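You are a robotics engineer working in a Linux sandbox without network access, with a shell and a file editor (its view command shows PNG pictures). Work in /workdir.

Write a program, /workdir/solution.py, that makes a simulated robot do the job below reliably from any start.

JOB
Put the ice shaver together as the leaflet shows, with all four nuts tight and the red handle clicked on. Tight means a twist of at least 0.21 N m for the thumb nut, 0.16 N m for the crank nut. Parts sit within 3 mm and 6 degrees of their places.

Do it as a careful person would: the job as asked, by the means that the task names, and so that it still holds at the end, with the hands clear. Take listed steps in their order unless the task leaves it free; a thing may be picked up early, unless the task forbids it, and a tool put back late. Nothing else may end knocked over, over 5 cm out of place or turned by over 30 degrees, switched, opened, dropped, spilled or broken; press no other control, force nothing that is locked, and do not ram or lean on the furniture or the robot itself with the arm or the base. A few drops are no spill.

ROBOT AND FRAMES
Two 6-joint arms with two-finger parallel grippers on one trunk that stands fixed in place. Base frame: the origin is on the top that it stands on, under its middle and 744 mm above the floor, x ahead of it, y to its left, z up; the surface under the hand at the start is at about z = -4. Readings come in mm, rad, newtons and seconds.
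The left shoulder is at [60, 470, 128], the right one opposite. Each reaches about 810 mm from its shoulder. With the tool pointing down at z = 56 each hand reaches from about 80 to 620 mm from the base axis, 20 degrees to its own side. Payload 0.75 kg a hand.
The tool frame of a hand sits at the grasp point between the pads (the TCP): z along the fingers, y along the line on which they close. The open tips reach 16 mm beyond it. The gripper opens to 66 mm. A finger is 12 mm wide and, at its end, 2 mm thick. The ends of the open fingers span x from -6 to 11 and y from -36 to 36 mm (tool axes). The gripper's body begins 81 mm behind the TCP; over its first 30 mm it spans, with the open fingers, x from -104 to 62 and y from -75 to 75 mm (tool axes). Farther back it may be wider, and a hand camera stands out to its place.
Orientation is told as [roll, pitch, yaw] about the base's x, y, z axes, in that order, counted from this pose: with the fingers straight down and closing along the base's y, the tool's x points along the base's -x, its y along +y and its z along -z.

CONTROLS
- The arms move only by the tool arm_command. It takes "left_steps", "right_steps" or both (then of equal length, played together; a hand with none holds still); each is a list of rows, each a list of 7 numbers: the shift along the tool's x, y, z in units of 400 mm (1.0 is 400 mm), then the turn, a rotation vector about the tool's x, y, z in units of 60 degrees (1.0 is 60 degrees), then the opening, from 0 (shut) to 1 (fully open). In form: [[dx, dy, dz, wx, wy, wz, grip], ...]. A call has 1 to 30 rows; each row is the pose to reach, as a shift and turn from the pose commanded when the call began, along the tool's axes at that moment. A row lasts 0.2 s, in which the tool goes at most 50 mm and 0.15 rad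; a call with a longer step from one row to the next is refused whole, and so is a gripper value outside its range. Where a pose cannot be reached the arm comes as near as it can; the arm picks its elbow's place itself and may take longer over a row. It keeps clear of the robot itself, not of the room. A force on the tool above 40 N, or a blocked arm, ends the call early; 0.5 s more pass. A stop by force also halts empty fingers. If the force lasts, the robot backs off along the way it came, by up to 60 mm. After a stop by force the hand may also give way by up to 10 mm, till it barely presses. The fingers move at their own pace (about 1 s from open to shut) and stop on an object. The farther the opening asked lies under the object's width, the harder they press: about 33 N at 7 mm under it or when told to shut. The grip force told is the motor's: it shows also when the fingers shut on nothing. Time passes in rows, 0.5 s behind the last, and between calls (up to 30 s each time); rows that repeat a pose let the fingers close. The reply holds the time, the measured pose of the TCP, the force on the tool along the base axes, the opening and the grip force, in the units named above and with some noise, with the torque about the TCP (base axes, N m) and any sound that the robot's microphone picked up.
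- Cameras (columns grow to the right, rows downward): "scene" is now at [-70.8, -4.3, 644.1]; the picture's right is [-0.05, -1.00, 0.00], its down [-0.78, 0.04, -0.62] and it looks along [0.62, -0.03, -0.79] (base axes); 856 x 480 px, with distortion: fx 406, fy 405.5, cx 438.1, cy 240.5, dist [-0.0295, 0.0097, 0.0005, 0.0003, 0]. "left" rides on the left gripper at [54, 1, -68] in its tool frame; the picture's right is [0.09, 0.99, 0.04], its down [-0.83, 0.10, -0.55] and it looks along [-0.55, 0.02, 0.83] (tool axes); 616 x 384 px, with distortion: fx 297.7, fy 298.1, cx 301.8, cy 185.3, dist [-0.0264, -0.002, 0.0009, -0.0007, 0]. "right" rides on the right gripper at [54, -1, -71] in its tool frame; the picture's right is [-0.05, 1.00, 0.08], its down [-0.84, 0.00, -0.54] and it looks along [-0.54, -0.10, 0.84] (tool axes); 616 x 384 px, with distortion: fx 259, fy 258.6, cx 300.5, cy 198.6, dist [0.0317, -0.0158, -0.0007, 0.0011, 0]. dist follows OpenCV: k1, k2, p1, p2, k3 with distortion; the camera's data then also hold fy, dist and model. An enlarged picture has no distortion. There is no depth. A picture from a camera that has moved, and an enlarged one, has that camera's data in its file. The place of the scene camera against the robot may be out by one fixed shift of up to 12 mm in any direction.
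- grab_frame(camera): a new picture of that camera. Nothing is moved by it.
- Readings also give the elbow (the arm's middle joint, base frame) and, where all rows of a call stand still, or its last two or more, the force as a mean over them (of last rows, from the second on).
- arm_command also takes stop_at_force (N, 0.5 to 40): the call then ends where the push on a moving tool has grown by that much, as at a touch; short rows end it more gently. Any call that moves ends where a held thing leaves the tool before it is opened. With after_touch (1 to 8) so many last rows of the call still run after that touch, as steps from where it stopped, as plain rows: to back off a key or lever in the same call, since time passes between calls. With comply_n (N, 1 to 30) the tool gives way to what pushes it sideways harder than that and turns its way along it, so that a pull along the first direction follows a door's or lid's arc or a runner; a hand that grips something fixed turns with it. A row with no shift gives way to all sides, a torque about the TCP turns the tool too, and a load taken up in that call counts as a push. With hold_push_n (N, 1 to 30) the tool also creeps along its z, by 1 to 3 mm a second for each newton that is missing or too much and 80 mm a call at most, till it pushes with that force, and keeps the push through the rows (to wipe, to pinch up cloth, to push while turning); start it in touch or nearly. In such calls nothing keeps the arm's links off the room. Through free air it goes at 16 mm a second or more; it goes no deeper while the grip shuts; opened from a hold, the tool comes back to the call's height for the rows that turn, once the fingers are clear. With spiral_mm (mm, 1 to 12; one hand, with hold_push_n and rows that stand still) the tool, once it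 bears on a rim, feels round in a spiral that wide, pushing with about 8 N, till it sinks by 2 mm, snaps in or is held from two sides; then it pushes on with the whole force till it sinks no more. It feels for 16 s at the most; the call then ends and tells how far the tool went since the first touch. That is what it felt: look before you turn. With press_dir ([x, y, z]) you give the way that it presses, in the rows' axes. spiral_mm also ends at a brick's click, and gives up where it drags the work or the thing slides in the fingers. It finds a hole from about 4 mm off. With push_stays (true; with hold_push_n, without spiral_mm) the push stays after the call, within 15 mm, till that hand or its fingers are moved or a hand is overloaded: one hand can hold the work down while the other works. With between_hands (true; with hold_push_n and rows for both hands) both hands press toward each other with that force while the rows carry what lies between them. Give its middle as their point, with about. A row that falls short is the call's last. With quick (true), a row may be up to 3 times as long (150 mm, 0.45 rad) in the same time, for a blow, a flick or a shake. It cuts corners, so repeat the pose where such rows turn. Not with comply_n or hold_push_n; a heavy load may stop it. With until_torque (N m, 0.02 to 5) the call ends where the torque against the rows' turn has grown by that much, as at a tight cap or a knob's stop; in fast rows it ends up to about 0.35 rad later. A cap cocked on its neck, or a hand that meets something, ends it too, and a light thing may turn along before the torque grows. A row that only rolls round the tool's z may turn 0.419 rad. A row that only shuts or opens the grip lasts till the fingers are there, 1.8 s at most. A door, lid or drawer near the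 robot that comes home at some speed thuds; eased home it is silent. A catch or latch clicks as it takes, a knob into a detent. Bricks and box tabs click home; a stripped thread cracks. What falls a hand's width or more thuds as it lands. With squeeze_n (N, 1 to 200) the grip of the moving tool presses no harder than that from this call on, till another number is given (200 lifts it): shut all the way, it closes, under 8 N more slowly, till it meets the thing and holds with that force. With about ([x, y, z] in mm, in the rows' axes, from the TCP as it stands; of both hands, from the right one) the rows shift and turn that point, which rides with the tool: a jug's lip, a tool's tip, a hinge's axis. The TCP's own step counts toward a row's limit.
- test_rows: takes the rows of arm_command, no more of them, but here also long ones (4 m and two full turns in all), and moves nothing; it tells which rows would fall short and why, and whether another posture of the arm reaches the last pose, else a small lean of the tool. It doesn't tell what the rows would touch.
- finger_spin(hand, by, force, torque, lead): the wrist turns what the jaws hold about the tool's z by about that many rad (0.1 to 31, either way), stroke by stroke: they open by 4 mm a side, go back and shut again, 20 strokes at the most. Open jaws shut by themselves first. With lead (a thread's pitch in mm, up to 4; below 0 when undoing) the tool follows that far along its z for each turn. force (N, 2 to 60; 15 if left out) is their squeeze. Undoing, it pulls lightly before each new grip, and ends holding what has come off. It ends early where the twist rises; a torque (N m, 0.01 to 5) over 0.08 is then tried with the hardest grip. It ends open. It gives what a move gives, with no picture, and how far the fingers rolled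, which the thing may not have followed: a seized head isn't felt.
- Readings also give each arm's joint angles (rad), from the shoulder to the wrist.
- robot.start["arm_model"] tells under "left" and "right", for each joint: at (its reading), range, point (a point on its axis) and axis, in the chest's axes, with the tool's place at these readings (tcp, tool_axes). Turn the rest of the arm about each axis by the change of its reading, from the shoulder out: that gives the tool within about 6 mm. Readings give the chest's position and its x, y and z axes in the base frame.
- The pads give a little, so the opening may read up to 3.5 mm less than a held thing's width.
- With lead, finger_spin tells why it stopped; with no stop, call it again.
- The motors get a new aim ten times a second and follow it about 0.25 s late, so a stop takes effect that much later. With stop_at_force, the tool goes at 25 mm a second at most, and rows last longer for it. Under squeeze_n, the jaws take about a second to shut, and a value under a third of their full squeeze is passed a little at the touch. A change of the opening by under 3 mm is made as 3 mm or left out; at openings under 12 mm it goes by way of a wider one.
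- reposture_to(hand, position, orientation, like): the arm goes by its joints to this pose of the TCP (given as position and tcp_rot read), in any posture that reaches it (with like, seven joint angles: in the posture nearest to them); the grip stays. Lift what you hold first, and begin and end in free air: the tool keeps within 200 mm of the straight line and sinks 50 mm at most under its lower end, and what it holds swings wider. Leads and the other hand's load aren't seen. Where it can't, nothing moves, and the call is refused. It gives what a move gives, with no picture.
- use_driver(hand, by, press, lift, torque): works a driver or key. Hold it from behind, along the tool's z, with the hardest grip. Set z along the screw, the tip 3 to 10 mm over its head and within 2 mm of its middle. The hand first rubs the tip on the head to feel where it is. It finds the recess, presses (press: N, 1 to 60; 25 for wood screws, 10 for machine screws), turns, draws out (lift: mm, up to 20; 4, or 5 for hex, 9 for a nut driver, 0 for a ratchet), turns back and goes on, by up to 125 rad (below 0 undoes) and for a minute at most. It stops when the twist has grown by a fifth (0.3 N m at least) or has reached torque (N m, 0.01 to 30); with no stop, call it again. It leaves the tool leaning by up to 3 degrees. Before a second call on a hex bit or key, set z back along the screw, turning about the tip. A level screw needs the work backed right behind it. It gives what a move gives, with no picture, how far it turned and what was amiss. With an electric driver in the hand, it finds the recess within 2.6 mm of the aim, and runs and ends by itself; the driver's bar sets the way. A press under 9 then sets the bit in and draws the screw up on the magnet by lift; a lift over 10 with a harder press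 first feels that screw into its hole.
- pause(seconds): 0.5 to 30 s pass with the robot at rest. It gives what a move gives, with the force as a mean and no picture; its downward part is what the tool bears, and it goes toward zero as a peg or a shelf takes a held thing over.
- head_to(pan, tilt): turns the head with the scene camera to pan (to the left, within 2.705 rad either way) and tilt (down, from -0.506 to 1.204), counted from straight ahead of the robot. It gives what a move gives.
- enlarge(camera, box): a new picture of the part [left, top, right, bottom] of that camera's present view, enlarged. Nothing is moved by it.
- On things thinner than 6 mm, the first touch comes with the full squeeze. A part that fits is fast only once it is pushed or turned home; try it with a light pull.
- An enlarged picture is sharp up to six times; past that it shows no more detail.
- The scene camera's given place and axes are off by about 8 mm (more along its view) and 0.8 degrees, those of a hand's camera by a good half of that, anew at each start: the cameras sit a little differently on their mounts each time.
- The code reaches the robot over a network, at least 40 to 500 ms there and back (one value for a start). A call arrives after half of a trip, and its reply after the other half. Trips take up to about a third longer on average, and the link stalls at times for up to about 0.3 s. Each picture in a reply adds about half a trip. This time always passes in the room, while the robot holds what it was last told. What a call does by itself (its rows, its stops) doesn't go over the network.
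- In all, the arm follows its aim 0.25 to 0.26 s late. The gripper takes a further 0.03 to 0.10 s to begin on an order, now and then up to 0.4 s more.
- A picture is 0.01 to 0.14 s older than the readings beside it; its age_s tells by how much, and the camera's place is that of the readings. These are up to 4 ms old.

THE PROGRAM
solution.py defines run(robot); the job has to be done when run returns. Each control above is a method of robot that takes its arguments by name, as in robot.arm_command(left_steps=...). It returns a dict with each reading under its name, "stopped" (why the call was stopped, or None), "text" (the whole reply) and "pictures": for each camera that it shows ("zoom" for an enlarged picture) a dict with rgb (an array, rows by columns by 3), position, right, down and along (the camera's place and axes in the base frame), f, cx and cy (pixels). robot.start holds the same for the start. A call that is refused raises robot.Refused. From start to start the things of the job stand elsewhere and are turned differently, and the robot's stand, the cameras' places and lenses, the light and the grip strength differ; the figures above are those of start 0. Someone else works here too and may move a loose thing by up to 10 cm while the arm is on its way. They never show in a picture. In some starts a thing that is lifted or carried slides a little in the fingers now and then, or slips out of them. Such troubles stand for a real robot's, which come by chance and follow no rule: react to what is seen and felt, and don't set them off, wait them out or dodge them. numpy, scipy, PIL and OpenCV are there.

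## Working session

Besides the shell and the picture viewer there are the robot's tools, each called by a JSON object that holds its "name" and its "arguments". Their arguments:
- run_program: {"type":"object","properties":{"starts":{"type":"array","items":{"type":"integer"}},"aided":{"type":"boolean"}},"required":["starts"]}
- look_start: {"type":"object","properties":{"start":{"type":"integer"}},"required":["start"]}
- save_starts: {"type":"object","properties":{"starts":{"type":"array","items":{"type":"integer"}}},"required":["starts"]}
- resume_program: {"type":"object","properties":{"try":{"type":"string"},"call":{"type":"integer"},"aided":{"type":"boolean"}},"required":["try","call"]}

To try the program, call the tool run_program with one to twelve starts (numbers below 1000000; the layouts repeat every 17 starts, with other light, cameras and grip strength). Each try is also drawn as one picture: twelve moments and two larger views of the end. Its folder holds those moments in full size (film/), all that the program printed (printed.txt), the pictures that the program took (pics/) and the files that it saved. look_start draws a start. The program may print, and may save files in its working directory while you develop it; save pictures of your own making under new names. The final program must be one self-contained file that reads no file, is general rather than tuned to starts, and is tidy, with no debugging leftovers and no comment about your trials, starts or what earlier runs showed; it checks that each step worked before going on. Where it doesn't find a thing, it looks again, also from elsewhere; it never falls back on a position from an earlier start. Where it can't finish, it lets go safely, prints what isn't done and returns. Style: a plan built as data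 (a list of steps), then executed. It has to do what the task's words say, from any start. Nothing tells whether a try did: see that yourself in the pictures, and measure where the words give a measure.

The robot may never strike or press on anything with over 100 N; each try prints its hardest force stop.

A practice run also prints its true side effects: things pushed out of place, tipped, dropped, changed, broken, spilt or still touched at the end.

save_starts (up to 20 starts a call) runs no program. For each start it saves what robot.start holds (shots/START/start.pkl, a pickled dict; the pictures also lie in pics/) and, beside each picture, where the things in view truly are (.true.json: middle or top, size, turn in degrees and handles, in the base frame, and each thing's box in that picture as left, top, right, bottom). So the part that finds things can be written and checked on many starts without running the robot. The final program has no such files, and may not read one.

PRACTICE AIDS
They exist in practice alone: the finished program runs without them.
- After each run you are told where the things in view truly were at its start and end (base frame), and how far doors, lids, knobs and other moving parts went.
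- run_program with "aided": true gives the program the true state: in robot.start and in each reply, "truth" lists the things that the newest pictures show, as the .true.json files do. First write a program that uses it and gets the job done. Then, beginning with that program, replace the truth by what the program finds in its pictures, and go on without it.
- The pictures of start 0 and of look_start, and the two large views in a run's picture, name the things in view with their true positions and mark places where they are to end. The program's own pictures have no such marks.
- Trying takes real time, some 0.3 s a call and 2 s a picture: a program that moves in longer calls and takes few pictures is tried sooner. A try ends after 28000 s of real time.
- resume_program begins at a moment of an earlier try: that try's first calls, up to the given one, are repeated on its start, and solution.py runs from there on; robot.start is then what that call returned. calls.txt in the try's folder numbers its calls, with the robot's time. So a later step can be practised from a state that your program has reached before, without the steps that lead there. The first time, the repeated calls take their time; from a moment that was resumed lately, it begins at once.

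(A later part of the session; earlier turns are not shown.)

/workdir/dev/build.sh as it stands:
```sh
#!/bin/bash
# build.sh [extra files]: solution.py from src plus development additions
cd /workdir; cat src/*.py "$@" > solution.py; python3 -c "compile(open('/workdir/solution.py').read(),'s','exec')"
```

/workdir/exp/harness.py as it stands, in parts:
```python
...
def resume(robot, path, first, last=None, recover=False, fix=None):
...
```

```bash
cd /workdir && cat src/70_fitter.py | sed -n 1,360p
```

```text
# ---------------------------------------------------------------- handling

# Where room is short the fingers open less, go less deep, and at last may graze a neighbour.
Care = namedtuple("Care", "margin shallow room")
CARES = (Care(6, 0, 1.5), Care(3.5, 0, 1.5), Care(3.5, 3.5, 1), Care(2.5, 2, -3))

Grasp = namedtuple("Grasp", "hand tilt side pick_yaw put_yaw care goal", defaults=(CARES[0], None))
Stroke = namedtuple("Stroke", "tilt first last")
Pinch = namedtuple("Pinch", "q force")
YAWS = np.radians(np.arange(-180, 180, 15))


def heading(part):
    """Where the top of a lying part points."""
    return np.arctan2(part.T[1, 2], part.T[0, 2])


def holding_pose(part, at, yaw, tilt, side=1):
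    """The tool pose, facing along yaw, that holds a part whose foot is at a point."""
    waist = at + part.T[:3, :3] @ part.waist
    if part.fallen:
        return tool_pose(waist, yaw + part.lying * wrap(heading(part) - yaw, np.pi), tilt) @ pose(UP * 5)
    tip = (6.5 * np.tan(tilt), side * part.hold.offset * part.size, 4 * np.sin(tilt))
    return tool_pose(carry(upright(waist, yaw), tip), yaw, tilt)


def gripped(part, T, side=1):
    """How a part sits in the tool, once the fingers have closed on it at the pose T."""
    part = copy(part)
    part.T = inverse(T) @ part.T
    if part.strayed:
        part.point_along(part.T[:3, 2] * (1, 0, 1))
    part.T[1, 3] = -side * part.hold.offset * part.size
    return part.T


def carrying_pose(part, goal, yaw):
    """The tool pose, facing about along yaw, at which the held part is at goal."""
    T = goal @ inverse(part.T)
    twist = wrap(facing(T) - yaw)
    if part.looks.period:
        twist -= wrap(twist, np.radians(part.looks.period))
    return twisted(T, carry(goal, part.waist), twist)


def opening_for(part, margin):
    return min(part.hold.width * part.size + 2 * margin, OPEN)


def cheapest(options):
    cost, grasp = min(options, key=lambda option: option[0], default=(np.inf, None))
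    note(False, "choose", cost, grasp and (grasp.hand.side, np.degrees([grasp.tilt, grasp.pick_yaw, grasp.put_yaw]), grasp.care))
    return grasp if np.isfinite(cost) else None


class Fitter(Cell):
    """Takes parts and fits them to the shaver."""

    LEAD = 1.25 / (2 * np.pi)

    def __init__(self, robot):
        super().__init__(robot)
        self.mounted, self.grasp, self.shunned = {}, None, []
        self.pinch, self.snaps = None, 0

    def seat(self, place, gate=None):
        """Where a part belongs, lined up with what it has to pass at a gate."""
        height = self.bench.fitted(place.support).to_world((*place.at, place.height))[2]
        kind, above = gate or (place.gates[-1][0], 0)
        guide = self.bench.fitted(kind)
        x, y, _ = guide.to_world((*place.at, (height - guide.p[2]) / guide.size + above))
        return upright((x, y, height), yaw_of(self.bench.base.T) + place.yaw)

    def holds(self, hand, part):
        width = part.hold.width * part.size
        return hand.opening == 0 and max(width - 4.5, 0.7) < hand.width < width + 3.5

    def look_in_hand(self, hand, guide=None):
        """Measures how the held part lies in the fingers, and the shaver against it."""
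        part, others = hand.held, []
        if not self.holds(hand, part):
            raise Trouble(f"the {part.kind} has left the hand")
        if guide and guide is not self.bench.base:
            lean = 0.008 if guide.kind in LEANING else 1e-4
            others.append(Loose(guide, [0.4, 0.4, 0.2, lean, lean, 0.01 if guide.looks.period else 1e-4]))
        views = self.pictures(hand, part.p)
        pinch = Frame(pose(FINGERTIP), hand)
        rock = span(0.1, 0.025) if part.hold.offset else 0
        swivel = span(0.15, 0.025) if part.looks.period else 0
        ranges = [span(3, 1.5), 0, np.arange(-3, 8, 1.5), rock, span(0.3, 0.03), swivel]
        lean = 0.008 if "nut" in part.kind else 0.03
        spread = [1.2, 0.5, 1.2, lean, lean, 0.03 if part.looks.period else 0.003]
        part.attach(pinch)
        try:
            seen = self.adjust(views, part, pinch, spread, ranges, others)
        finally:
            part.attach(hand)
        note(seen.max() < 0.42, "held", part.kind, seen)
        if seen.max() < self.SEEN:
            raise Trouble(f"the {part.kind} is not seen in the hand")

    # choosing a grasp

    def stance(self, hand, part, T, rise, care=None):
        """How awkward it is to come down by rise to the tool pose T, to let a part go or to take it with some care.

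        It is infinite where it cannot be done.
        """
        low, high = hand.joints_for(T), hand.joints_for(raised(T, rise))
        if not (hand.linkage.allows(low) and hand.linkage.allows(high)) or high[2] < 0.42 or abs(low[5]) > 2.7:
            return np.inf
        points = gripper_points(*(opening_for(part, margin) for margin in ((care.margin, 1) if care else (4,))))
        room = min(self.clearance(hand, points, raised(T, height), [part] + hand.partner.bodies)
                   for height in (0, rise / 2, rise))
        least = (care or CARES[0]).room
        spare = min(room - least, self.bench.height_over(carry(T, PALM_POINTS)) - 5)
        if (spare < 0 or self.post.gap(carry(hand.linkage.forward(low), points)) < 0
                or any(body.gap(carry(T, points)) < min(least, 0.5) for body in self.bench.fixtures)):
            return np.inf
        folded = low[2] > 2.42
        return 12 / (spare + 1.5) + 8 * max(0.8 - high[2], 0) + (4 if folded else 0.3) * abs(low[5]) + abs(low[3])

    def taking(self, hand, part, at, yaws, tilt, side, care):
        """How awkward it is to take a part at a point, facing along each yaw; ways that have failed count as worse."""
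        shunned = sum((6 if abs(tilt - failed.tilt) > 0.3 else 10) * np.cos(yaws - failed.pick_yaw) ** 4
                      for where, failed in self.shunned if norm(where - at) < 15)
        poses = [raised(holding_pose(part, at, yaw, tilt, side), care.shallow) for yaw in yaws]
        return 0.7 * np.array([self.stance(hand, part, T, 24, care) for T in poses]) + shunned

    def choose(self, hand, part, start, goal, rise, care):
        """The least awkward grasp with which this hand can take a standing part at start and put it at goal, or None."""
        period = np.radians(part.looks.period)
        askew = yaw_of(start) - yaw_of(goal) if period else 0.0
        options = []
        for tilt, side in product(np.radians(np.arange(0, part.hold.tilt + 1, 10)), (1, -1) if part.hold.offset else (1,)):
            pick = self.taking(hand, part, start[:3, 3], YAWS + askew, tilt, side, care)
            if np.isfinite(pick).any():
                put = [self.stance(hand, part, holding_pose(part, goal[:3, 3], yaw, tilt, side), rise) for yaw in YAWS]
                cost = pick[:, None] + put + 3 * tilt
                if period:
                    cost[np.abs(wrap(YAWS[:, None] - YAWS, period)) > 0.01] = np.inf
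                i, j = np.unravel_index(cost.argmin(), cost.shape)
                options.append((cost[i, j], Grasp(hand, tilt, side, YAWS[i] + askew, YAWS[j], care, goal)))
        return cheapest(options)

    def choose_turn(self, part, spots, lean, care):
        """The least awkward grasp with which a fallen part can be turned to this lean and put on a spot, or None."""
        angle, options = max(lean_of(part.T) - lean, 0), []
        for hand, sense, tilt in product(self.hands, (1, -1), np.radians(span(50, 5))):
            yaws = np.array([heading(part) + np.pi * (sense < 0)]) if part.lying else YAWS
            pick = self.taking(hand, part, part.p, yaws, tilt, 1, care)
            if np.isfinite(pick).any():
                pick_yaw = yaws[pick.argmin()]
                held = gripped(part, raised(holding_pose(part, part.p, pick_yaw, tilt), care.shallow))
                points = carry(held, part.shape.corners * part.size)
                R = (tool_pose(UP, 0, tilt + sense * angle) @ held)[:3, :3]
                foot = UP * part.overhang(R) - R @ part.waist * (1, 1, 0)
                for spot, yaw in product(spots, YAWS[::2]):
                    goal = upright(spot, yaw) @ pose(foot, R)
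                    put = self.stance(hand, part, goal @ inverse(held), 35)
                    if np.isfinite(put) and self.clearance(hand, points, goal @ inverse(held), [part]) > 12:
                        options.append((pick.min() + put + abs(tilt), Grasp(hand, tilt, 1, pick_yaw, yaw, care, goal)))
        return cheapest(options)

    # taking and putting down

    def pick(self, part, grasp):
        hand = grasp.hand

        def goal(height):
            return raised(holding_pose(part, part.p, grasp.pick_yaw, grasp.tilt, grasp.side), height + grasp.care.shallow)

        if self.watcher is hand:
            self.watcher = None
        if not self.watcher or self.clearance(hand, PALM_POINTS, goal(100), self.bench.parts + [self.post]) < 55:
            self.park(hand.partner)
        hand.grip(opening_for(part, grasp.care.margin))
        self.travel(hand, self.within_reach(hand, goal(55)))
        self.look_at(hand, part, search=True)
        self.shunned.append((part.p, grasp))
        hand.glide(goal(21))
        self.look_at(hand, part)
        hand.line_to(goal(0), 6)
        hand.trim(goal(0), FINGERTIP, 1.2)
        note(hand.above(goal(0)) > 2, "at grasp", part.kind, hand.above(goal(0)), step_between(goal(0), hand.T) * DEG)
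        if hand.above(goal(0)) > 2:
            hand.dip(goal(0), FINGERTIP)
        if hand.above(goal(0)) > 2.5:
            raise Trouble(f"the fingers met something beside the {part.kind}")
        hand.grip(0)
        note(False, "gripped", hand.width, part.hold.width * part.size, hand.reply[hand.side + "_grip_force"])
        if not self.holds(hand, part):
            raise Trouble(f"the fingers missed the {part.kind}")
        part.T, part.parent, part.strayed = gripped(part, hand.T, grasp.side), hand, False
        hand.held, self.grasp = part, grasp
        self.shunned.pop()
        self.lift(hand, 30)
        self.look_in_hand(hand)

    def release(self, hand, parent=None):
        part, hand.held = hand.held, None
        part.attach(parent)
        self.back_off(hand, part)

    def back_off(self, hand, part):
        hand.ease()
        hand.grip(opening_for(part, 4))
        self.lift(hand, max(part.to_world(part.shape.corners)[:, 2]) + 25 - carry(hand.T, FINGERTIP)[2])

    def spots(self, ys=(0, -40, 40, -80, 80)):
        """Bare places on the table between the arms, the roomiest first."""
        bodies = self.bench.parts + self.bench.trays + [self.post]
        spots = [np.array([x, y, self.bench.table]) for x, y in product((125, 145, 165), ys)]
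        rooms = [min(body.gap([spot + UP * 10]) for body in bodies) for spot in spots]
        for room, spot in sorted(zip(rooms, spots), key=lambda item: abs(item[1][1]) - item[0]):
            if room > 40 and self.bench.is_bare(spot):
                yield spot

    def set_down(self, hand, goal, yaw):
        """Puts the held part on the table."""
        part = hand.held
        self.travel(hand, raised(carrying_pose(part, goal, yaw), 35))
        self.look_in_hand(hand)
        hand.glide(raised(carrying_pose(part, goal, yaw), 7))
        for _ in range(3):
            if hand.above(carrying_pose(part, goal, yaw)) > 1:
                hand.dip(raised(carrying_pose(part, goal, yaw), -2), part.T[:3, 3])
        note(abs(part.p[2] - goal[2, 3]) > 1.5, "set down", part.p - goal[:3, 3], lean_of(part.world()) * 57.3, tr(hand.robot, part.kind))
        self.release(hand)
        if part.fallen:
            self.bench.parts.remove(part)
            self.recover(afresh=False)
        else:
            part.T = upright((*part.p[:2], goal[2, 3]), yaw_of(part.T))

    def stand_up(self, part):
        """Turns a fallen part as far toward upright as one grasp allows, or at least brings it into the open."""
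        self.clear_hands()
        spots = [spot for y in (0, -90, 90, -180, 180) for spot in islice(self.spots([y]), 1)]
        leans = [lean for lean in np.radians(part.hold.drops) if -0.15 < lean_of(part.T) - lean < 2]
        for care, lean in product(CARES, leans):
            grasp = self.choose_turn(part, spots, lean, care)
            if grasp:
                note(True, "stand up", part.kind, lean_of(part.T) * 57.3, lean * 57.3, grasp.goal[:3, 3])
                self.pick(part, grasp)
                return self.set_down(grasp.hand, grasp.goal, grasp.put_yaw)
        raise Trouble(f"the fallen {part.kind} is out of reach")

    def standing(self, kind):
        """The loose parts of a kind that stand upright; where there is none, one is looked for and stood up."""
        for _ in range(5):
            if not self.bench.loose(kind) and not self.look_for(kind):
                raise Trouble(f"no {kind} is in sight")
            parts = [part for part in self.bench.loose(kind) if not part.fallen]
            if parts:
                return sorted(parts, key=lambda part: norm(part.p))
            self.stand_up(self.bench.loose(kind)[0])
        raise Trouble(f"the {kind} does not stand up")

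    def fetch(self, place):
        """Takes a part for this place with a hand that can fit it, passing it across the table if need be."""
        parts = self.standing(place.kind)
        seat, rise = raised(self.seat(place), place.rest + 3), self.headroom(place) - place.rest - 3
        for care, part in product(CARES, [part for part in parts if self.at_shaver(part.p)] or parts):
            for hand in self.hands:
                grasp = self.choose(hand, part, part.T, seat, rise, care)
                if grasp:
                    return self.pick(part, grasp)
            for spot in self.spots():
                for giver, yaw in product(self.hands[::-1], (0, 1.5, -1.5) if part.looks.period else (0,)):
                    between = upright(spot, yaw_of(part.T) + yaw)
                    first = self.choose(giver, part, part.T, between, 35, care)
                    second = first and self.choose(giver.partner, part, between, seat, rise, CARES[0])
                    if second:
                        self.park(second.hand)
                        self.pick(part, first)
                        self.set_down(giver, between, first.put_yaw)
                        return self.pick(part, second)
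        raise Trouble(f"the {place.kind} is out of reach")

    # fitting

    def headroom(self, place):
        """How far over its seat a part is brought first."""
        return place.gates[0][1] * self.bench.size + 25

    def work_down(self, hand, goal, within=2.0):
        """Lowers the held part a short way, wiggling it if it catches. Tells how far it stays over the goal."""
        point = hand.held.T[:3, 3]
        hand.dip(goal, point)
        for depth in (2.5, 4.5):
            if hand.above(goal, point) > within:
                note(True, "caught", hand.held.kind, hand.above(goal, point), carry(hand.T, point) - carry(goal, point), hand.force)
                hand.wiggle(goal, point, depth)
                hand.dip(goal, point)
        return hand.above(goal, point)

    def insert(self, place):
        """Brings the held part down to its seat, lining it up before each narrow place."""
        hand = self.grasp.hand
        part, size = hand.held, self.bench.size

        def goal(gate, height):
            return raised(carrying_pose(part, self.seat(place, gate), self.grasp.put_yaw), height)

        def slide(gate, height):
            """Goes down in stages, so that a jam shows before it is forced."""
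            now = hand.above(goal(gate, 0))
            for stage in np.linspace(now, height, int(abs(now - height) / 20) + 2)[1:]:
                hand.line_to(goal(gate, stage), 7)
                if hand.above(goal(gate, stage)) > 5 and self.work_down(hand, goal(gate, stage), 3) > 3.5:
                    raise Trouble(f"the {part.kind} jams")

        def enter(gate):
            for _ in range(4):
                slide(gate, gate[1] * size + 7)
                for _ in range(3):
                    hand.trim(goal(gate, 0), part.T[:3, 3])
                    self.look_in_hand(hand, self.bench.fitted(gate[0]))
                    miss = part.p - self.seat(place, gate)[:3, 3]
                    note(False, "over the gate", gate, miss, lean_of(part.world()) * 57.3)
                    askew = norm(turn_vector(inverse(hand.T) @ goal(gate, 0))) > 0.04
                    if askew or miss[2] < gate[1] * size + 1:
                        hand.line_to(goal(gate, gate[1] * size + 7), 7)
                    elif norm(miss[:2]) < 0.7:
                        break
                if self.work_down(hand, goal(gate, max(gate[1] - 7, place.rest) * size)) < place.play + 0.5:
                    return
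            raise Trouble(f"the {part.kind} does not go in")

        over = self.within_reach(hand, goal(place.gates[0], self.headroom(place)))
        top = max(other.to_world(other.shape.corners)[:, 2].max() for other in self.bench.shaver())
        clear = max(top + 15 - carry(over, part.T[:3, 3])[2], 0)
        self.travel(hand, self.within_reach(hand, raised(over, clear)))
        self.watch(hand.partner)
        self.look_in_hand(hand)
        hand.line_to(self.within_reach(hand, goal(place.gates[0], self.headroom(place) - 4)))
        for gate in place.gates:
            enter(gate)
        rest = place.rest * size
        if hand.above(goal(None, rest)) > 12:
            slide(None, rest + 6)
            hand.trim(goal(None, 0), part.T[:3, 3], 0.8)
        for _ in range(3):
            self.work_down(hand, goal(None, rest - 1), place.play + 1)
            self.look_in_hand(hand)
            miss = part.p - self.seat(place)[:3, 3]
            note(abs(miss[2] - rest) > 1.2, "down", part.kind, miss, lean_of(part.world()) * 57.3)
            if miss[2] < rest + place.play:
                return
        raise Trouble(f"the {part.kind} does not go home")

    def inspect(self, hand, place, part):
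        """Measures a part on the shaver, and tells how far it is over its seat."""
        spread = [1, 1, 1.5, 0.03, 0.03, 0.03 if part.looks.period else 1e-4]
        if "nut" in part.kind:
            spread = [0.4, 0.4, 1.5, 1e-4, 1e-4, 1e-4]
        views = self.pictures(hand, part.middle)
        seen = self.adjust(views, part, part, spread, [span(3, 1.5), span(3, 1.5), span(10, 1.0), 0, 0, 0])
        miss, lean = part.p - self.seat(place)[:3, 3], lean_of(part.world())
```

```bash
cd /workdir && cat src/70_fitter.py | sed -n 360,700p; cat src/80_plan.py
```

```text
        miss, lean = part.p - self.seat(place)[:3, 3], lean_of(part.world())
        note(False, "inspect", part.kind, seen, miss, lean * 57.3)
        sway = 2 if place.support in LEANING else 1
        if (seen.max() < self.SEEN or norm(miss[:2]) > 2.8 * sway or lean > 0.06 + 0.03 * sway
                or miss[2] > place.rest * part.size + place.play + 0.5):
            note(True, "inspect", part.kind, seen, miss, lean * 57.3)
            del self.mounted[place]
            part.attach(None)
            raise Trouble(f"the {part.kind} does not sit right")
        if part.kind not in LEANING:
            part.T = upright(part.T[:3, 3] + part.T[:3, 2] * (1, 1, 0) * part.shape.ball[0][2], yaw_of(part.T))
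        return miss[2]

    def look_in_place(self, place):
        """Counts a part that went missing as fitted, if it is seen in its place."""
        self.make_way(self.right)
        part = Part(place.kind, raised(self.seat(place), place.rest), self.bench.size)
        views = self.pictures(self.right, part.middle)[1:]
        sights = [(view, [part], [part, *hiders]) for view, _, hiders in self.sights(views)]
        part.T = likeliest(sights, part.T, [span(3, 1.5), span(3, 1.5), span(5, 1.0), 0, 0, 0])[0] @ part.T
        fit(sights, [part.sliding(1, 1.5)])
        note(True, "in place?", place.kind, self.seen(views, part), part.looks_right(views))
        if self.seen(views, part).max() > self.bench.PLAIN and part.looks_right(views):
            part.attach(self.bench.base)
            self.bench.parts.append(part)
            self.mounted[place] = part

    def mount(self, place):
        """Takes a part and puts it in its place."""
        empty = not any(hand.held for hand in self.hands)
        if place not in self.mounted and empty and self.grasp and self.bench.missing(place.kind):
            self.look_in_place(place)
        if place not in self.mounted:
            if empty:
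                self.fetch(place)
            self.snaps = sum(hand.snaps for hand in self.hands)
            self.insert(place)
            hand = self.grasp.hand
            if place.finish:
                place.finish(self, hand, place)
            self.mounted[place] = hand.held
            self.release(hand, self.bench.base)
        self.inspect(self.grasp.hand, place, self.mounted[place])

    # pressing

    def press_home(self, place, top, gap):
        """Presses on the top of a push-fit part with both fingertips, gap apart, until it is home."""
        hand, part = self.right, self.mounted[place]
        way = part.p - hand.linkage.shoulder
        points = gripper_points(gap * part.size)

        def goal(height):
            T = tool_pose(self.seat(place)[:3, 3] + UP * (top * part.size + height), yaw, tilt)
            return T @ pose(FINGERTIP - corner)

        self.make_way(hand)
        for tilt, aside in product(np.radians([0, 10, 20, 30, 40]), (0, 0.5, -0.5)):
            yaw, corner = np.arctan2(way[1], way[0]) + aside, FINGERTIP + (5 * (tilt > 0), 0, 0)
            high = hand.joints_for(goal(35))
            if hand.linkage.allows(high) and high[2] > 0.5 and self.clearance(hand, points, goal(2), [part]) > 1:
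                break
        else:
            raise Trouble(f"the {part.kind} is out of reach")
        hand.grip(gap * part.size + 8)
        self.travel(hand, self.within_reach(hand, goal(30)))
        height = self.inspect(hand, place, part)
        hand.line_to(goal(height + 5), 7)
        hand.trim(goal(0), corner, 0.8)
        hand.grip(gap * part.size)
        hand.dip(goal(height), corner)
        drift = np.zeros(3)
        for force in range(3, 61, 3):
            target = goal(hand.above(goal(0), corner) - 1.5)
            hand.press(pose(-drift) @ target, corner, force)
            drift += (carry(hand.T, corner) - carry(target, corner)) * (0.5, 0.5, 0)
            height = hand.above(goal(0), corner)
            note(False, "press", force, carry(hand.T, corner) - carry(goal(0), corner), hand.force)
            if height < -5 or hand.force[2] > (24 if height < 1 else 32):
                break
        hand.ease()
        self.lift(hand, 25)
        if self.inspect(hand, place, part) > 1.5:
            raise Trouble(f"the {part.kind} does not go home")

    # screwing

    def on_thread(self, part):
        return "nut" in part.kind and any(other.gap([part.p + UP]) < 0 for other in self.bench.shaver())

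    def can_hold(self, hand, part, T):
        q = hand.joints_for(raised(T, 10))
        room = self.clearance(hand, gripper_points(opening_for(part, 4)), T, [part])
        return hand.linkage.allows(q) and hand.linkage.allows(hand.joints_for(T)) and q[2] > 0.5 and room > 1

    def stroke_for(self, hand, part, at):
        """The most upright long stroke with which this hand can turn a nut."""
        way = at - hand.linkage.shoulder
        yaws = np.arctan2(way[1], way[0]) + span(2.6, 0.1)
        for least, tilt in product((18, 8), np.radians(np.arange(0, 43, 6))):
            runs, count = label([self.can_hold(hand, part, holding_pose(part, at, yaw, tilt)) for yaw in yaws])
            run = max((yaws[runs == k + 1] for k in range(count)), key=len, default=[])
            if len(run) > least and hand.linkage.allows(hand.joints_for(holding_pose(part, at + UP * 35, run.mean(), tilt))):
                return Stroke(tilt, run[-1], run[0])
        raise Trouble(f"the {part.kind} cannot be turned")

    def twist(self, hand, axis, start, angle, drop=0.0, push=0.0):
        """Turns the tool from the pose start clockwise about an upright axis."""
        count = int(abs(angle) / (0.25 if lean_of(start) > np.pi - 0.07 else 0.12)) + 1
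        poses = [twisted(start, axis, angle * share, drop * share) for share in np.arange(1, count + 1) / count]
        dwell = [start, start] if push else []
        hand.follow([hand.bearing(hand.joints_for(T), FINGERTIP, push) for T in dwell + poses], quick=True)
        return poses[-1]

    def start_thread(self, hand, place):
        """Gives the held nut a first part of a turn."""
        axis = self.seat(place)[:3, 3]
        for angle in (2.0, 1.5, 1.0, 0.5):
            if all(self.can_hold(hand, hand.held, twisted(hand.T, axis, share * angle)) for share in (0.3, 0.6, 1)):
                self.twist(hand, axis, hand.T, angle, self.LEAD * angle + 1)
                return

    def tighten(self, hand, axis, T, angle, torque, push):
        """Turns a nut with a firm grip, feeling after each small step, by angle or till the fingers work their way off it.

        Tells the most twist it felt.
        """
        readings, felt = [], [0.0]
        for _ in range(4):
            T, angle = self.twist(hand, axis, T, 0.04), angle - 0.04
            readings.append(hand.twisting())
        idle = np.mean(readings)
        hand.grip(0)
        width = hand.width
        while angle > 0 and felt[-1] < torque and len(felt) < 60 and hand.width > width - 1.5:
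            if self.pinch:
                self.lean_on_crank()
            step = np.clip((torque + idle - readings[-1]) / 3, 0.03, 0.1)
            T, angle = self.twist(hand, axis, T, step, 0, push), angle - step
            readings.append(hand.twisting())
            felt.append(np.median(readings[-3:]) - idle)
            note(False, "felt", angle, readings[-1] - idle, idle, *((self.pinch.force, hand.reply["left_wrist_force"][2]) if self.pinch else ()))
        return max(felt)

    def screw(self, place, torque, push=0.0, overrun=0.0):
        """Runs a nut down to its seat in quick strokes, bearing on it by push, then tightens it by feel.

        Where the thread may turn along, the quick strokes go on by the angle overrun. Where the fingers slip
        short of the torque stroke after stroke, its reserve is given up by degrees.
        """
        hand, part = self.right, self.mounted[place]
        self.make_way(hand)
        stroke = self.stroke_for(hand, part, self.seat(place)[:3, 3])
        whole, expected, firm = stroke.first - stroke.last, np.inf, 0
        note(False, "stroke", np.degrees(stroke))

        def grip_at(yaw):
            return holding_pose(part, np.r_[self.seat(place)[:2, 3], part.p[2]], yaw, stroke.tilt)

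        hand.grip(opening_for(part, 4))
        self.travel(hand, self.within_reach(hand, raised(grip_at(stroke.first - whole / 2), 32)))
        self.inspect(hand, place, part)
        hand.line_to(grip_at(stroke.first - whole / 2), 7)
        for _ in range(int(80 / whole) + 3):
            hand.ease()
            hand.grip(opening_for(part, 4))
            angle = wrap(stroke.first - facing(hand.T) - 2.8) + 2.8
            self.twist(hand, self.seat(place)[:3, 3], grip_at(stroke.first - angle), -angle)
            height = self.inspect(hand, place, part)
            if height > max(expected, 0) + 2.5:
                break
            axis, start = self.seat(place)[:3, 3], grip_at(stroke.first)
            hand.trim(start, FINGERTIP, 1.2)
            if hand.above(start) > 2.5:
                hand.dip(start, FINGERTIP)
            free = max(height - 0.5, 0) / self.LEAD
            angle = min(whole, free + overrun)
            if angle > min(1.2, 0.9 * whole) and not firm:
                hand.grip(0, 200 if push else 8)
                self.twist(hand, axis, start, angle, self.LEAD * angle, push)
                part.T = raised(part.T, -self.LEAD * min(angle, free))
                overrun -= max(angle - free, 0)
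            else:
                felt = self.tighten(hand, axis, start, whole, torque, 0.7 * push)
                if felt >= torque * max(1 - 0.125 * firm, 0.75):
                    self.back_off(hand, part)
                    if self.inspect(hand, place, part) < 2.5:
                        return
                    break
                firm += felt > 0.7 * torque
            expected = min(expected, height) - 0.6 * self.LEAD * angle
        raise Trouble(f"the {part.kind} does not come tight")

    # the crank

    def find_crank(self, hand):
        """Finds which way the crank points, since it turns freely with the shaft."""
        crank = self.bench.fitted("crank")
        views, start, tries = self.pictures(hand, crank.p), crank.T, []
        for angle in span(np.pi, 0.035):
            crank.T = twisted(start, start[:3, 3], angle)
            tries.append((self.seen(views, crank, 3.0).sum(), crank.T))
        crank.T = max(tries, key=lambda item: item[0])[1]
        ranges = [0, 0, 0, 0, span(0.06, 0.02), span(0.06, 0.02)]
        seen = self.adjust(views, crank, crank, [0.5, 0.5, 0.1, 0.01, 0.02, 0.03], ranges)
        note(False, "crank", seen, yaw_of(crank.world()) * 57.3, lean_of(crank.world()) * 57.3, tr(hand.robot, "k arm"))
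        if seen.max() < self.SEEN:
            raise Trouble("the crank is not seen")
        return crank

    def pinch_handle(self):
        """Takes the handle and the crank under it between the level fingers of the left hand."""
        hand, handle, crank = self.left, self.bench.fitted("handle"), self.bench.fitted("crank")
        points, way = gripper_points(OPEN), handle.p - hand.linkage.shoulder

        def goal(back):
            T = tool_pose(crank.to_world((*PIN, 28)), yaw, np.pi / 2)
            return pose(carry(T, FINGERTIP), T[:3, :3] @ turn(UP * roll)) @ pose((-2, 0, -4 - back))

        self.park(self.right)
        for roll, aside in product((np.pi / 2, -np.pi / 2), (-0.6, -0.75, -0.9, -0.45, -0.3, 0.45, 0.6)):
            yaw = np.arctan2(way[1], way[0]) + aside
            if all(hand.linkage.allows(hand.joints_for(goal(back)))
                   and self.clearance(hand, points, goal(back), [crank, handle]) > 10 for back in (0, 70)):
                break
        else:
            raise Trouble("the handle is out of reach")
        hand.grip(OPEN)
        self.watcher = None
        self.travel(hand, goal(70))
        self.localise(hand)
        handle.attach(crank)
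        self.find_crank(hand)
        hand.line_to(goal(32), 6)
        self.find_crank(hand)
        self.pinch = Pinch(hand.q, 0.0)
        hand.line_to(goal(0), 6)
        for _ in range(2):
            miss = hand.p - goal(0)[:3, 3]
            note(False, "at handle", miss)
            if norm(miss) > 2:
                hand.line_to(pose(-0.3 * miss) @ goal(0), 3)
        hand.grip(0)
        note(False, "pinched", hand.width / handle.size, hand.reply["left_grip_force"])
        self.pinch, self.watcher = Pinch(hand.q, 0.0), hand
        if abs(hand.width - 50.5 * handle.size) > 4:
            raise Trouble("the fingers missed the handle")

    def click_handle(self):
        """Squeezes the handle onto the crank, which is too loosely borne to be pressed on."""
        self.pinch_handle()
        if sum(hand.snaps for hand in self.hands) == self.snaps:
            raise Trouble("the handle does not click")

    def lean_on_crank(self):
        """Leans a little harder on the handle, toward the foot of the shaft, so that the crank binds on the shaft."""
        self.pinch = Pinch(self.pinch.q, min(self.pinch.force + 0.7, 26))
        way = unit(self.bench.fitted("pusher").p + UP * 8 - self.left.p)
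        self.left.push(self.pinch.q, way * self.pinch.force)

    def let_go_of_crank(self):
        hand = self.left
        hand.ease()
        hand.grip(OPEN)
        hand.line_to(hand.T @ pose((0, 0, -60)), 8)
        self.pinch = None

    def screw_crank_nut(self, place, torque):
        """Tightens the nut on the loose shaft with the handle held."""
        if not self.pinch:
            self.pinch_handle()
        self.screw(place, torque, 14, 6 * np.pi)
        self.left.ease()

    def point_crank(self, place):
        """Swings the crank by its handle to where the leaflet shows it, and lets go."""
        def astray(hand):
            return wrap(yaw_of(self.find_crank(hand).world()) - yaw_of(self.seat(place)))

        if not self.pinch:
            self.pinch_handle()
        angle = np.clip(astray(self.right), -0.4, 0.4)
        if abs(angle) > 0.03:
            self.left.line_to(twisted(self.left.T, self.mounted[place].p, angle), 3)
        self.let_go_of_crank()
        if abs(astray(self.left)) > 0.07:
            raise Trouble("the crank points the wrong way")

    # setbacks and the end

    def put_aside(self, hand):
        """Stands the held part on a bare place of the table."""
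        part = hand.held
        for spot, aside in product(list(islice(self.spots(), 4)), (0, 0.5, -0.5)):
            way = spot - hand.linkage.shoulder
            yaw = np.arctan2(way[1], way[0]) + aside
            T = carrying_pose(part, upright(spot), yaw)
            if np.isfinite(self.stance(hand, part, T, 35)):
                return self.set_down(hand, upright(spot), yaw)
        raise Trouble(f"there is no room for the {part.kind}")

    def clear_hands(self):
        """Takes both hands away from the work; what is held firmly and not yet fitted is kept."""
        for hand in self.hands:
            if hand.held and (not self.holds(hand, hand.held) or self.on_thread(hand.held)):
                self.bench.parts.remove(hand.held)
                hand.held = None
            hand.ease()
            if not hand.held and hand.opening == 0:
                hand.grip(hand.width + 9)
        if self.pinch:
            self.let_go_of_crank()
        self.park_both()

    def recover(self, afresh):
        """Frees the hands and finds everything again; afresh, a held part is also put down to be taken anew."""
        self.clear_hands()
        if self.bench.homes:
            self.bench.review(self.left.bodies + self.right.bodies)
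        for hand in self.hands:
            if hand.held and hand.held.fallen:
                self.set_down(hand, self.grasp.goal, self.grasp.put_yaw)
            elif hand.held and afresh:
                self.put_aside(hand)
                self.park(hand)

    def stand_back(self):
        """Clears the hands and makes sure that the shaver still stands as it was built."""
        self.clear_hands()
        view = self.bench.head.close(self.bench.base.p + UP * 130, (230, 130))
        for kind in ("head", "crank", "crank nut", "handle"):
            part = self.bench.fitted(kind)
            fit(self.sights([view], [part]), [Loose(part, [1.5, 1.5, 0.5, 0.02, 0.02, 0.05])], (7, 4, 2))
            note(True, "end", kind, self.seen([view], part), lean_of(part.world()) * 57.3)
            if self.seen([view], part)[0] < 0.25:
                raise Trouble(f"the {kind} is not seen in its place")


# ---------------------------------------------------------------- the plan

# A part sits at a height over its support. On its way down it passes gates: (what guides it, height over the seat).
# It comes to rest that far over the seat, or higher by its play, and may get a finishing move before it is let go.
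Place = namedtuple("Place", "kind at support height gates rest play finish yaw", defaults=(0, 2, None, 0.0))
Step = namedtuple("Step", "name action arguments")

AXIS = (0.0, 0.0)
LEGS = [Place("leg", at, "base", 15, (("base", 102),)) for at in RODS]
THUMB_NUTS = [Place("thumb nut", at, "deck", 8, (("base", 14),), 6.5, 5, Fitter.start_thread) for at in RODS]
CUP = Place("cup", AXIS, "base", 16.3, (("base", 4),))
DECK = Place("deck", AXIS, "base", 95, (("base", 22),))
DISC = Place("disc", AXIS, "deck", 8, (("deck", 18),))
CHAMBER = Place("chamber", AXIS, "disc", 3, (("deck", 15),))
PUSHER = Place("pusher", AXIS, "disc", 8.6, (("chamber", 56), ("chamber", 48)))
HEAD = Place("head", AXIS, "chamber", 55.2, (("pusher", 64), ("chamber", 7)))
BUSH = Place("bush", AXIS, "head", 9, (("pusher", 55), ("pusher", 26), ("head", 13)), 10)
CRANK = Place("crank", AXIS, "pusher", 84, (("pusher", 29), ("pusher", 18)), yaw=np.radians(-120))
HANDLE = Place("handle", PIN, "crank", 10, (("crank", 18),), 1)
CRANK_NUT = Place("crank nut", AXIS, "pusher", 104.4, (("pusher", 9),), 5.5, 3)

# The twists to be felt lie over the 0.21 and 0.16 N m that are asked, by the noise of the reading and,
# for the crank nut, by what its collar loses on the crank.
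THUMB_TWIST = 0.31
CRANK_TWIST = 0.45
TRIES = 8

PLAN = [
    Step("find the parts", Fitter.get_bearings, ()),
    Step("put the cup into the base", Fitter.mount, (CUP,)),
    *[Step(f"put leg {n} over its rod", Fitter.mount, (leg,)) for n, leg in enumerate(LEGS, 1)],
    Step("put the deck onto the legs", Fitter.mount, (DECK,)),
    *[step for n, nut in enumerate(THUMB_NUTS, 1) for step in (
        Step(f"put thumb nut {n} onto its rod", Fitter.mount, (nut,)),
        Step(f"tighten thumb nut {n}", Fitter.screw, (nut, THUMB_TWIST)))],
    Step("put the grating disc into the deck", Fitter.mount, (DISC,)),
    Step("put the chamber onto the disc", Fitter.mount, (CHAMBER,)),
    Step("put the pusher into the chamber", Fitter.mount, (PUSHER,)),
    Step("put the head onto the chamber", Fitter.mount, (HEAD,)),
    Step("put the bush into the head", Fitter.mount, (BUSH,)),
    Step("press the bush home", Fitter.press_home, (BUSH, 23, 20)),
    Step("put the crank onto the shaft", Fitter.mount, (CRANK,)),
    Step("put the crank nut onto the shaft", Fitter.mount, (CRANK_NUT,)),
    Step("put the handle onto the crank", Fitter.mount, (HANDLE,)),
    Step("click the handle on", Fitter.click_handle, ()),
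    Step("tighten the crank nut", Fitter.screw_crank_nut, (CRANK_NUT, CRANK_TWIST)),
    Step("leave the crank pointing the right way", Fitter.point_crank, (CRANK,)),
    Step("take the hands clear and look the shaver over", Fitter.stand_back, ()),
]


def attempt(fitter, step):
    """Carries out a step, looking again after each setback. Tells whether it got done."""
    for setbacks in range(TRIES):
        try:
            if setbacks:
                fitter.recover(afresh=setbacks % 2 == 0)
            step.action(fitter, *step.arguments)
            keep(fitter, step.name)
            return True
        except Exception as trouble:
            print(f"{step.name}: {trouble}")
            note(True, "TROUBLE", step.name, repr(trouble)[:200].replace("Trouble(", ""), [f.name for f in traceback.extract_tb(trouble.__traceback__)][1:], keep(fitter, "trouble"))
    return False


def run(robot):
    fitter, steps = Fitter(robot), list(PLAN)
    while steps and attempt(fitter, steps[0]):
        steps.pop(0)
    if steps:
        attempt(fitter, Step("let go safely", Fitter.recover, (True,)))
        print("Not done:", "; ".join(step.name for step in steps))
    else:
        print("The ice shaver is put together.")
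```

```bash
cd /workdir && ls runs/056_start107/*.pkl | tail -12 && cat > exp/r.py <<'EOF'
def run(robot):
    resume(robot, '056_start107/state1466.pkl', 'tighten the crank')
EOF
dev/build.sh exp/harness.py exp/r.py; grep STATE runs/056_start107/notes.txt | tail -14
```

```text
runs/056_start107/state1915.pkl
runs/056_start107/state1935.pkl
runs/056_start107/state234.pkl
runs/056_start107/state312.pkl
runs/056_start107/state323.pkl
runs/056_start107/state395.pkl
runs/056_start107/state465.pkl
runs/056_start107/state612.pkl
runs/056_start107/state63.pkl
runs/056_start107/state655.pkl
runs/056_start107/state805.pkl
runs/056_start107/state864.pkl
  [1287] === STATE press the bush home t 1949.9 cpu 196 MB 310
  [1349] === STATE put the crank onto the shaft t 2036.0 cpu 209 MB 310
  [1402] === STATE put the crank nut onto the shaft t 2110.4 cpu 218 MB 310
  [1451] === STATE put the handle onto the crank t 2180.3 cpu 228 MB 310
  [1466] === STATE click the handle on t 2219.4 cpu 231 MB 310
  [1675] === STATE trouble t 2538.9 cpu 244 MB 310
  [1713] === STATE trouble t 2610.2 cpu 252 MB 310
  [1746] === STATE trouble t 2672.9 cpu 260 MB 310
  [1779] === STATE trouble t 2733.7 cpu 267 MB 310
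  [1812] === STATE trouble t 2794.4 cpu 274 MB 310
  [1846] === STATE trouble t 2857.3 cpu 282 MB 310
  [1880] === STATE trouble t 2919.5 cpu 290 MB 310
  [1915] === STATE trouble t 2982.4 cpu 299 MB 310
  [1935] === STATE let go safely t 3003.7 cpu 302 MB 310
```

{"name": "resume_program", "arguments": {"try": "056_start107", "call": 1466, "aided": true}}

```text
start 107: the program ran to its end; ended at 2876 s after 458 calls; force stops 0; side effects: none; picture: runs/059_start107/film.png
truly, at the start (base frame, mm): shaver base middle [319.0, -98.0, 52.0], turned -99.0 degrees; steel ice cup middle [297.0, 83.0, 29.0], turned 44.0 degrees; shaver leg middle [459.0, 253.0, 42.0], turned 73.0 degrees; shaver leg middle [410.0, 271.0, 42.0], turned 41.0 degrees; shaver leg middle [359.0, 287.0, 42.0], turned -125.0 degrees; shaver deck middle [415.0, 142.0, 17.0], turned -92.0 degrees; grating disc middle [386.0, -311.0, 12.0], turned 160.0 degrees; ice chamber middle [366.0, -380.0, 34.0], turned 95.0 degrees; spiked pusher middle [371.0, -455.0, 61.0], turned -134.0 degrees; chamber head middle [303.0, -403.0, 15.0], turned 174.0 degrees; brass bush middle [315.0, -289.0, 15.0], turned 32.0 degrees; crank arm middle [251.0, -305.0, 24.0], turned -97.0 degrees; thumb nut middle [302.0, 272.0, 11.0], turned 42.0 degrees; thumb nut middle [319.0, 237.0, 11.0], turned 131.0 degrees; thumb nut middle [319.0, 170.0, 11.0], turned -129.0 degrees; crank nut middle [238.0, -411.0, 11.0], turned -25.0 degrees
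truly, at the end (base frame, mm): shaver base middle [320.0, -99.0, 52.0], turned -99.0 degrees; steel ice cup middle [320.0, -99.0, 37.0], turned 15.0 degrees; shaver leg middle [276.0, -154.0, 50.0], turned -15.0 degrees; shaver leg middle [295.0, -33.0, 50.0], turned 9.0 degrees; shaver leg middle [390.0, -110.0, 50.0], turned 130.0 degrees; shaver deck middle [338.0, -102.0, 100.0], turned -99.0 degrees; grating disc middle [322.0, -100.0, 103.0], turned 170.0 degrees; ice chamber middle [321.0, -100.0, 128.0], turned 48.0 degrees; spiked pusher middle [321.0, -100.0, 157.0], turned -64.0 degrees; chamber head middle [321.0, -99.0, 161.0], turned 155.0 degrees; brass bush middle [321.0, -99.0, 170.0], turned -18.0 degrees; crank arm middle [295.0, -77.0, 195.0], turned 140.0 degrees; thumb nut middle [276.0, -154.0, 102.0], turned 157.0 degrees; thumb nut middle [295.0, -34.0, 102.0], turned -62.0 degrees; thumb nut middle [389.0, -110.0, 102.0], turned 56.0 degrees; crank nut middle [320.0, -98.0, 210.0], turned -177.0 degrees
```

```bash
cd /workdir; cat runs/059_start107/printed.txt; grep -v "felt\|  fit" runs/059_start107/notes.txt | cut -c1-220 | tail -70; grep felt runs/059_start107/notes.txt | awk '{printf "%s:%s ", $3,$4} END {print ""}' | fold -w 220
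```

```text
  [1466] stroke [  0.   200.05 -86.43]
  [1472] search crank nut [0.54 0.5 ] [-0.56 -0.14 -0.73  0.   -0.    0.  ]
  [1472] inspect crank nut [0.55 0.48 0.  ] [-0.97  1.12  4.17] 0.13
  [1479] search crank nut [0.43 0.41 0.25 0.35] [ 0.43  0.23 -0.32 -0.   -0.    0.  ]
  [1479] inspect crank nut [0.43 0.47 0.  ] [-0.75  0.85  3.99] 0.14
  [1490] search crank nut [0.42 0.4  0.29 0.11] [ 0.09  0.03 -0.06  0.   -0.    0.  ]
  [1490] inspect crank nut [0.44 0.46 0.  ] [-0.84  0.84  2.87] 0.14
  [1500] search crank nut [0.42 0.4  0.29 0.1 ] [ 0.12  0.26  0.25 -0.   -0.    0.  ]
  [1500] inspect crank nut [0.39 0.5  0.  ] [-0.76  0.79  2.09] 0.15
  [1510] search crank nut [0.42 0.4  0.29 0.2 ] [ 0.28  0.01  0.04 -0.   -0.    0.  ]
  [1510] inspect crank nut [0.37 0.51 0.  ] [-0.96  0.53  1.04] 0.15
  [1520] search crank nut [0.37 0.35 0.25 0.2 ] [-0.04  0.11 -0.27 -0.   -0.    0.  ]
  [1520] inspect crank nut [0.37 0.47 0.  ] [-1.14  0.66  0.21] 0.15
  [1530] search crank nut [0.32 0.3  0.29 0.16] [ 0.23  0.17 -1.04 -0.   -0.    0.  ]
  [1530] inspect crank nut [0.34 0.44 0.  ] [-1.22  0.6  -0.82] 0.16
  [1540] search crank nut [0.31 0.29 0.1  0.05] [-0.    0.44 -0.61 -0.   -0.    0.  ]
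  [1540] inspect crank nut [0.28 0.46 0.  ] [-0.92  0.81 -1.55] 0.16
  [1552] search crank nut [0.37 0.35 0.19 0.34] [ 0.41  0.09 -0.23 -0.   -0.    0.  ]
  [1552] inspect crank nut [0.35 0.47 0.  ] [-0.79  0.29 -1.98] 0.16
  [1561] search crank nut [0.33 0.31 0.3  0.1 ] [-0.18  0.21 -0.17 -0.   -0.    0.  ]
  [1561] inspect crank nut [0.26 0.49 0.  ] [-0.78  0.61 -2.29] 0.16
  [1681] search crank nut [0.47 0.45 0.45 0.06] [-0.12  0.87  1.4  -0.   -0.   -0.  ]
  [1681] inspect crank nut [0.46 0.51 0.  ] [ 0.07  1.03 -0.66] 0.16
  [1811] search crank nut [0.32 0.3  0.15 0.15] [ 0.61 -2.07 -1.62  0.   -0.    0.  ]
  [1811] inspect crank nut [0.41 0.35 0.  ] [-1.64 -0.24 -2.47] 0.16
  [1905] search crank nut [0.41 0.38 0.09 0.04] [-2.32  1.29 -0.3   0.   -0.    0.  ]
  [1905] inspect crank nut [0.54 0.42 0.  ] [-1.39  1.81 -1.13] 0.17
  [1906] === STATE tighten the crank nut t 2841.7 cpu 22 MB 166
  [1909] search crank [0.66 0.63] [ 1.45 -0.24 -0.04 -1.41 -0.17 -0.7 ]
  [1909] crank [0.45 0.44 0.43] 139.88 4.2 [('nk arm', 296.0, -72.0, 137.0, 6, [176.0, 211.0])]
* [1916] search crank [0.86 0.8 ] [-0.76  0.5  -0.02 -1.67 -0.07 -3.98]
  [1916] crank [0.5  0.41 0.48] 141.92 2.71 [('nk arm', 295.0, -77.0, 140.0, 3, [180.0, 210.0])]
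  [1916] === STATE leave the crank pointing the right way t 2852.7 cpu 28 MB 166
* [1924] end head [0.65] 0.32
* [1924] end crank [0.52] 2.98
* [1924] end crank nut [0.61] 1.71
* [1924] end handle [0.63] 3.13
  [1924] === STATE take the hands clear and look the shaver over t 2875.6 cpu 28 MB 166
4.74:0.21 4.66:0.32 4.62:0.26 4.56:0.29 4.5:0.31 4.45:0.28 4.4:0.35 4.36:0.26 4.3:0.31 4.25:0.27 4.19:0.34 4.15:0.34 4.12:0.32 4.07:0.29 4.02:0.35 3.98:0.33 3.94:0.31 3.9:0.3 3.85:0.28 3.79:0.24 3.72:0.28 3.66:0.19 3.57:
0.13 3.47:0.2 3.39:0.37 3.36:0.31 3.32:0.37 3.29:0.34 3.25:0.25 3.18:0.3 3.13:0.24 3.06:0.24 3.0:0.22 2.92:0.14 2.82:0.17 2.72:0.34 2.69:0.33 2.65:0.35 2.61:0.38 2.58:0.37 2.55:0.37 2.52:0.35 2.49:0.35 2.46:0.35 2.43:0.3
6 2.39:0.3 2.34:0.32 2.3:0.28 2.24:0.16 2.15:0.16 2.05:0.26 1.99:0.25 1.92:0.04 1.82:0.03 4.74:0.16 4.64:0.31 4.6:0.32 4.55:0.39 4.52:0.35 4.49:0.36 4.45:0.34 4.42:0.33 4.38:0.31 4.33:0.31 4.28:0.27 4.22:0.24 4.15:0.21 4
.07:0.19 3.98:0.12 3.88:0.37 3.85:0.3 3.8:0.37 3.77:0.37 3.74:0.37 3.71:0.41 3.68:0.36 3.65:0.35 3.62:0.34 3.58:0.31 3.53:0.3 3.48:0.3 3.43:0.22 3.35:0.25 3.29:0.21 3.21:0.16 3.11:0.2 3.03:0.28 2.98:0.36 2.94:0.36 2.91:0
.35 2.88:0.33 2.84:0.36 2.81:0.36 2.78:0.31 2.73:0.33 2.69:0.31 2.65:0.29 2.6:0.24 2.53:0.27 2.47:0.18 2.37:0.09 2.27:0.2 2.19:0.3 2.14:0.33 2.1:0.35 2.06:0.29 2.01:0.39 1.98:0.31 1.93:0.37 1.9:0.31 1.86:0.36 1.83:0.38 1
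.8:0.34 4.74:0.14 4.64:0.17 4.55:0.32 4.5:0.4 4.47:0.3 4.42:0.35 4.39:0.25 4.33:0.26 4.26:0.28 4.21:0.24 4.14:0.21 4.06:0.22 3.98:0.15 3.88:0.29 3.83:0.37 3.8:0.31 3.75:0.4 3.72:0.39 3.69:0.44 3.66:0.39 3.63:0.39 3.6:0.3
9 3.57:0.41 3.54:0.36 3.51:0.38 3.48:0.33 3.44:0.4 3.41:0.34 3.37:0.33 3.34:0.34 3.3:0.34 3.26:0.31 3.22:0.23 3.15:0.2 3.06:0.27 3.0:0.31 2.96:0.39 2.93:0.33 2.89:0.29 2.83:0.34 2.8:0.24 
```

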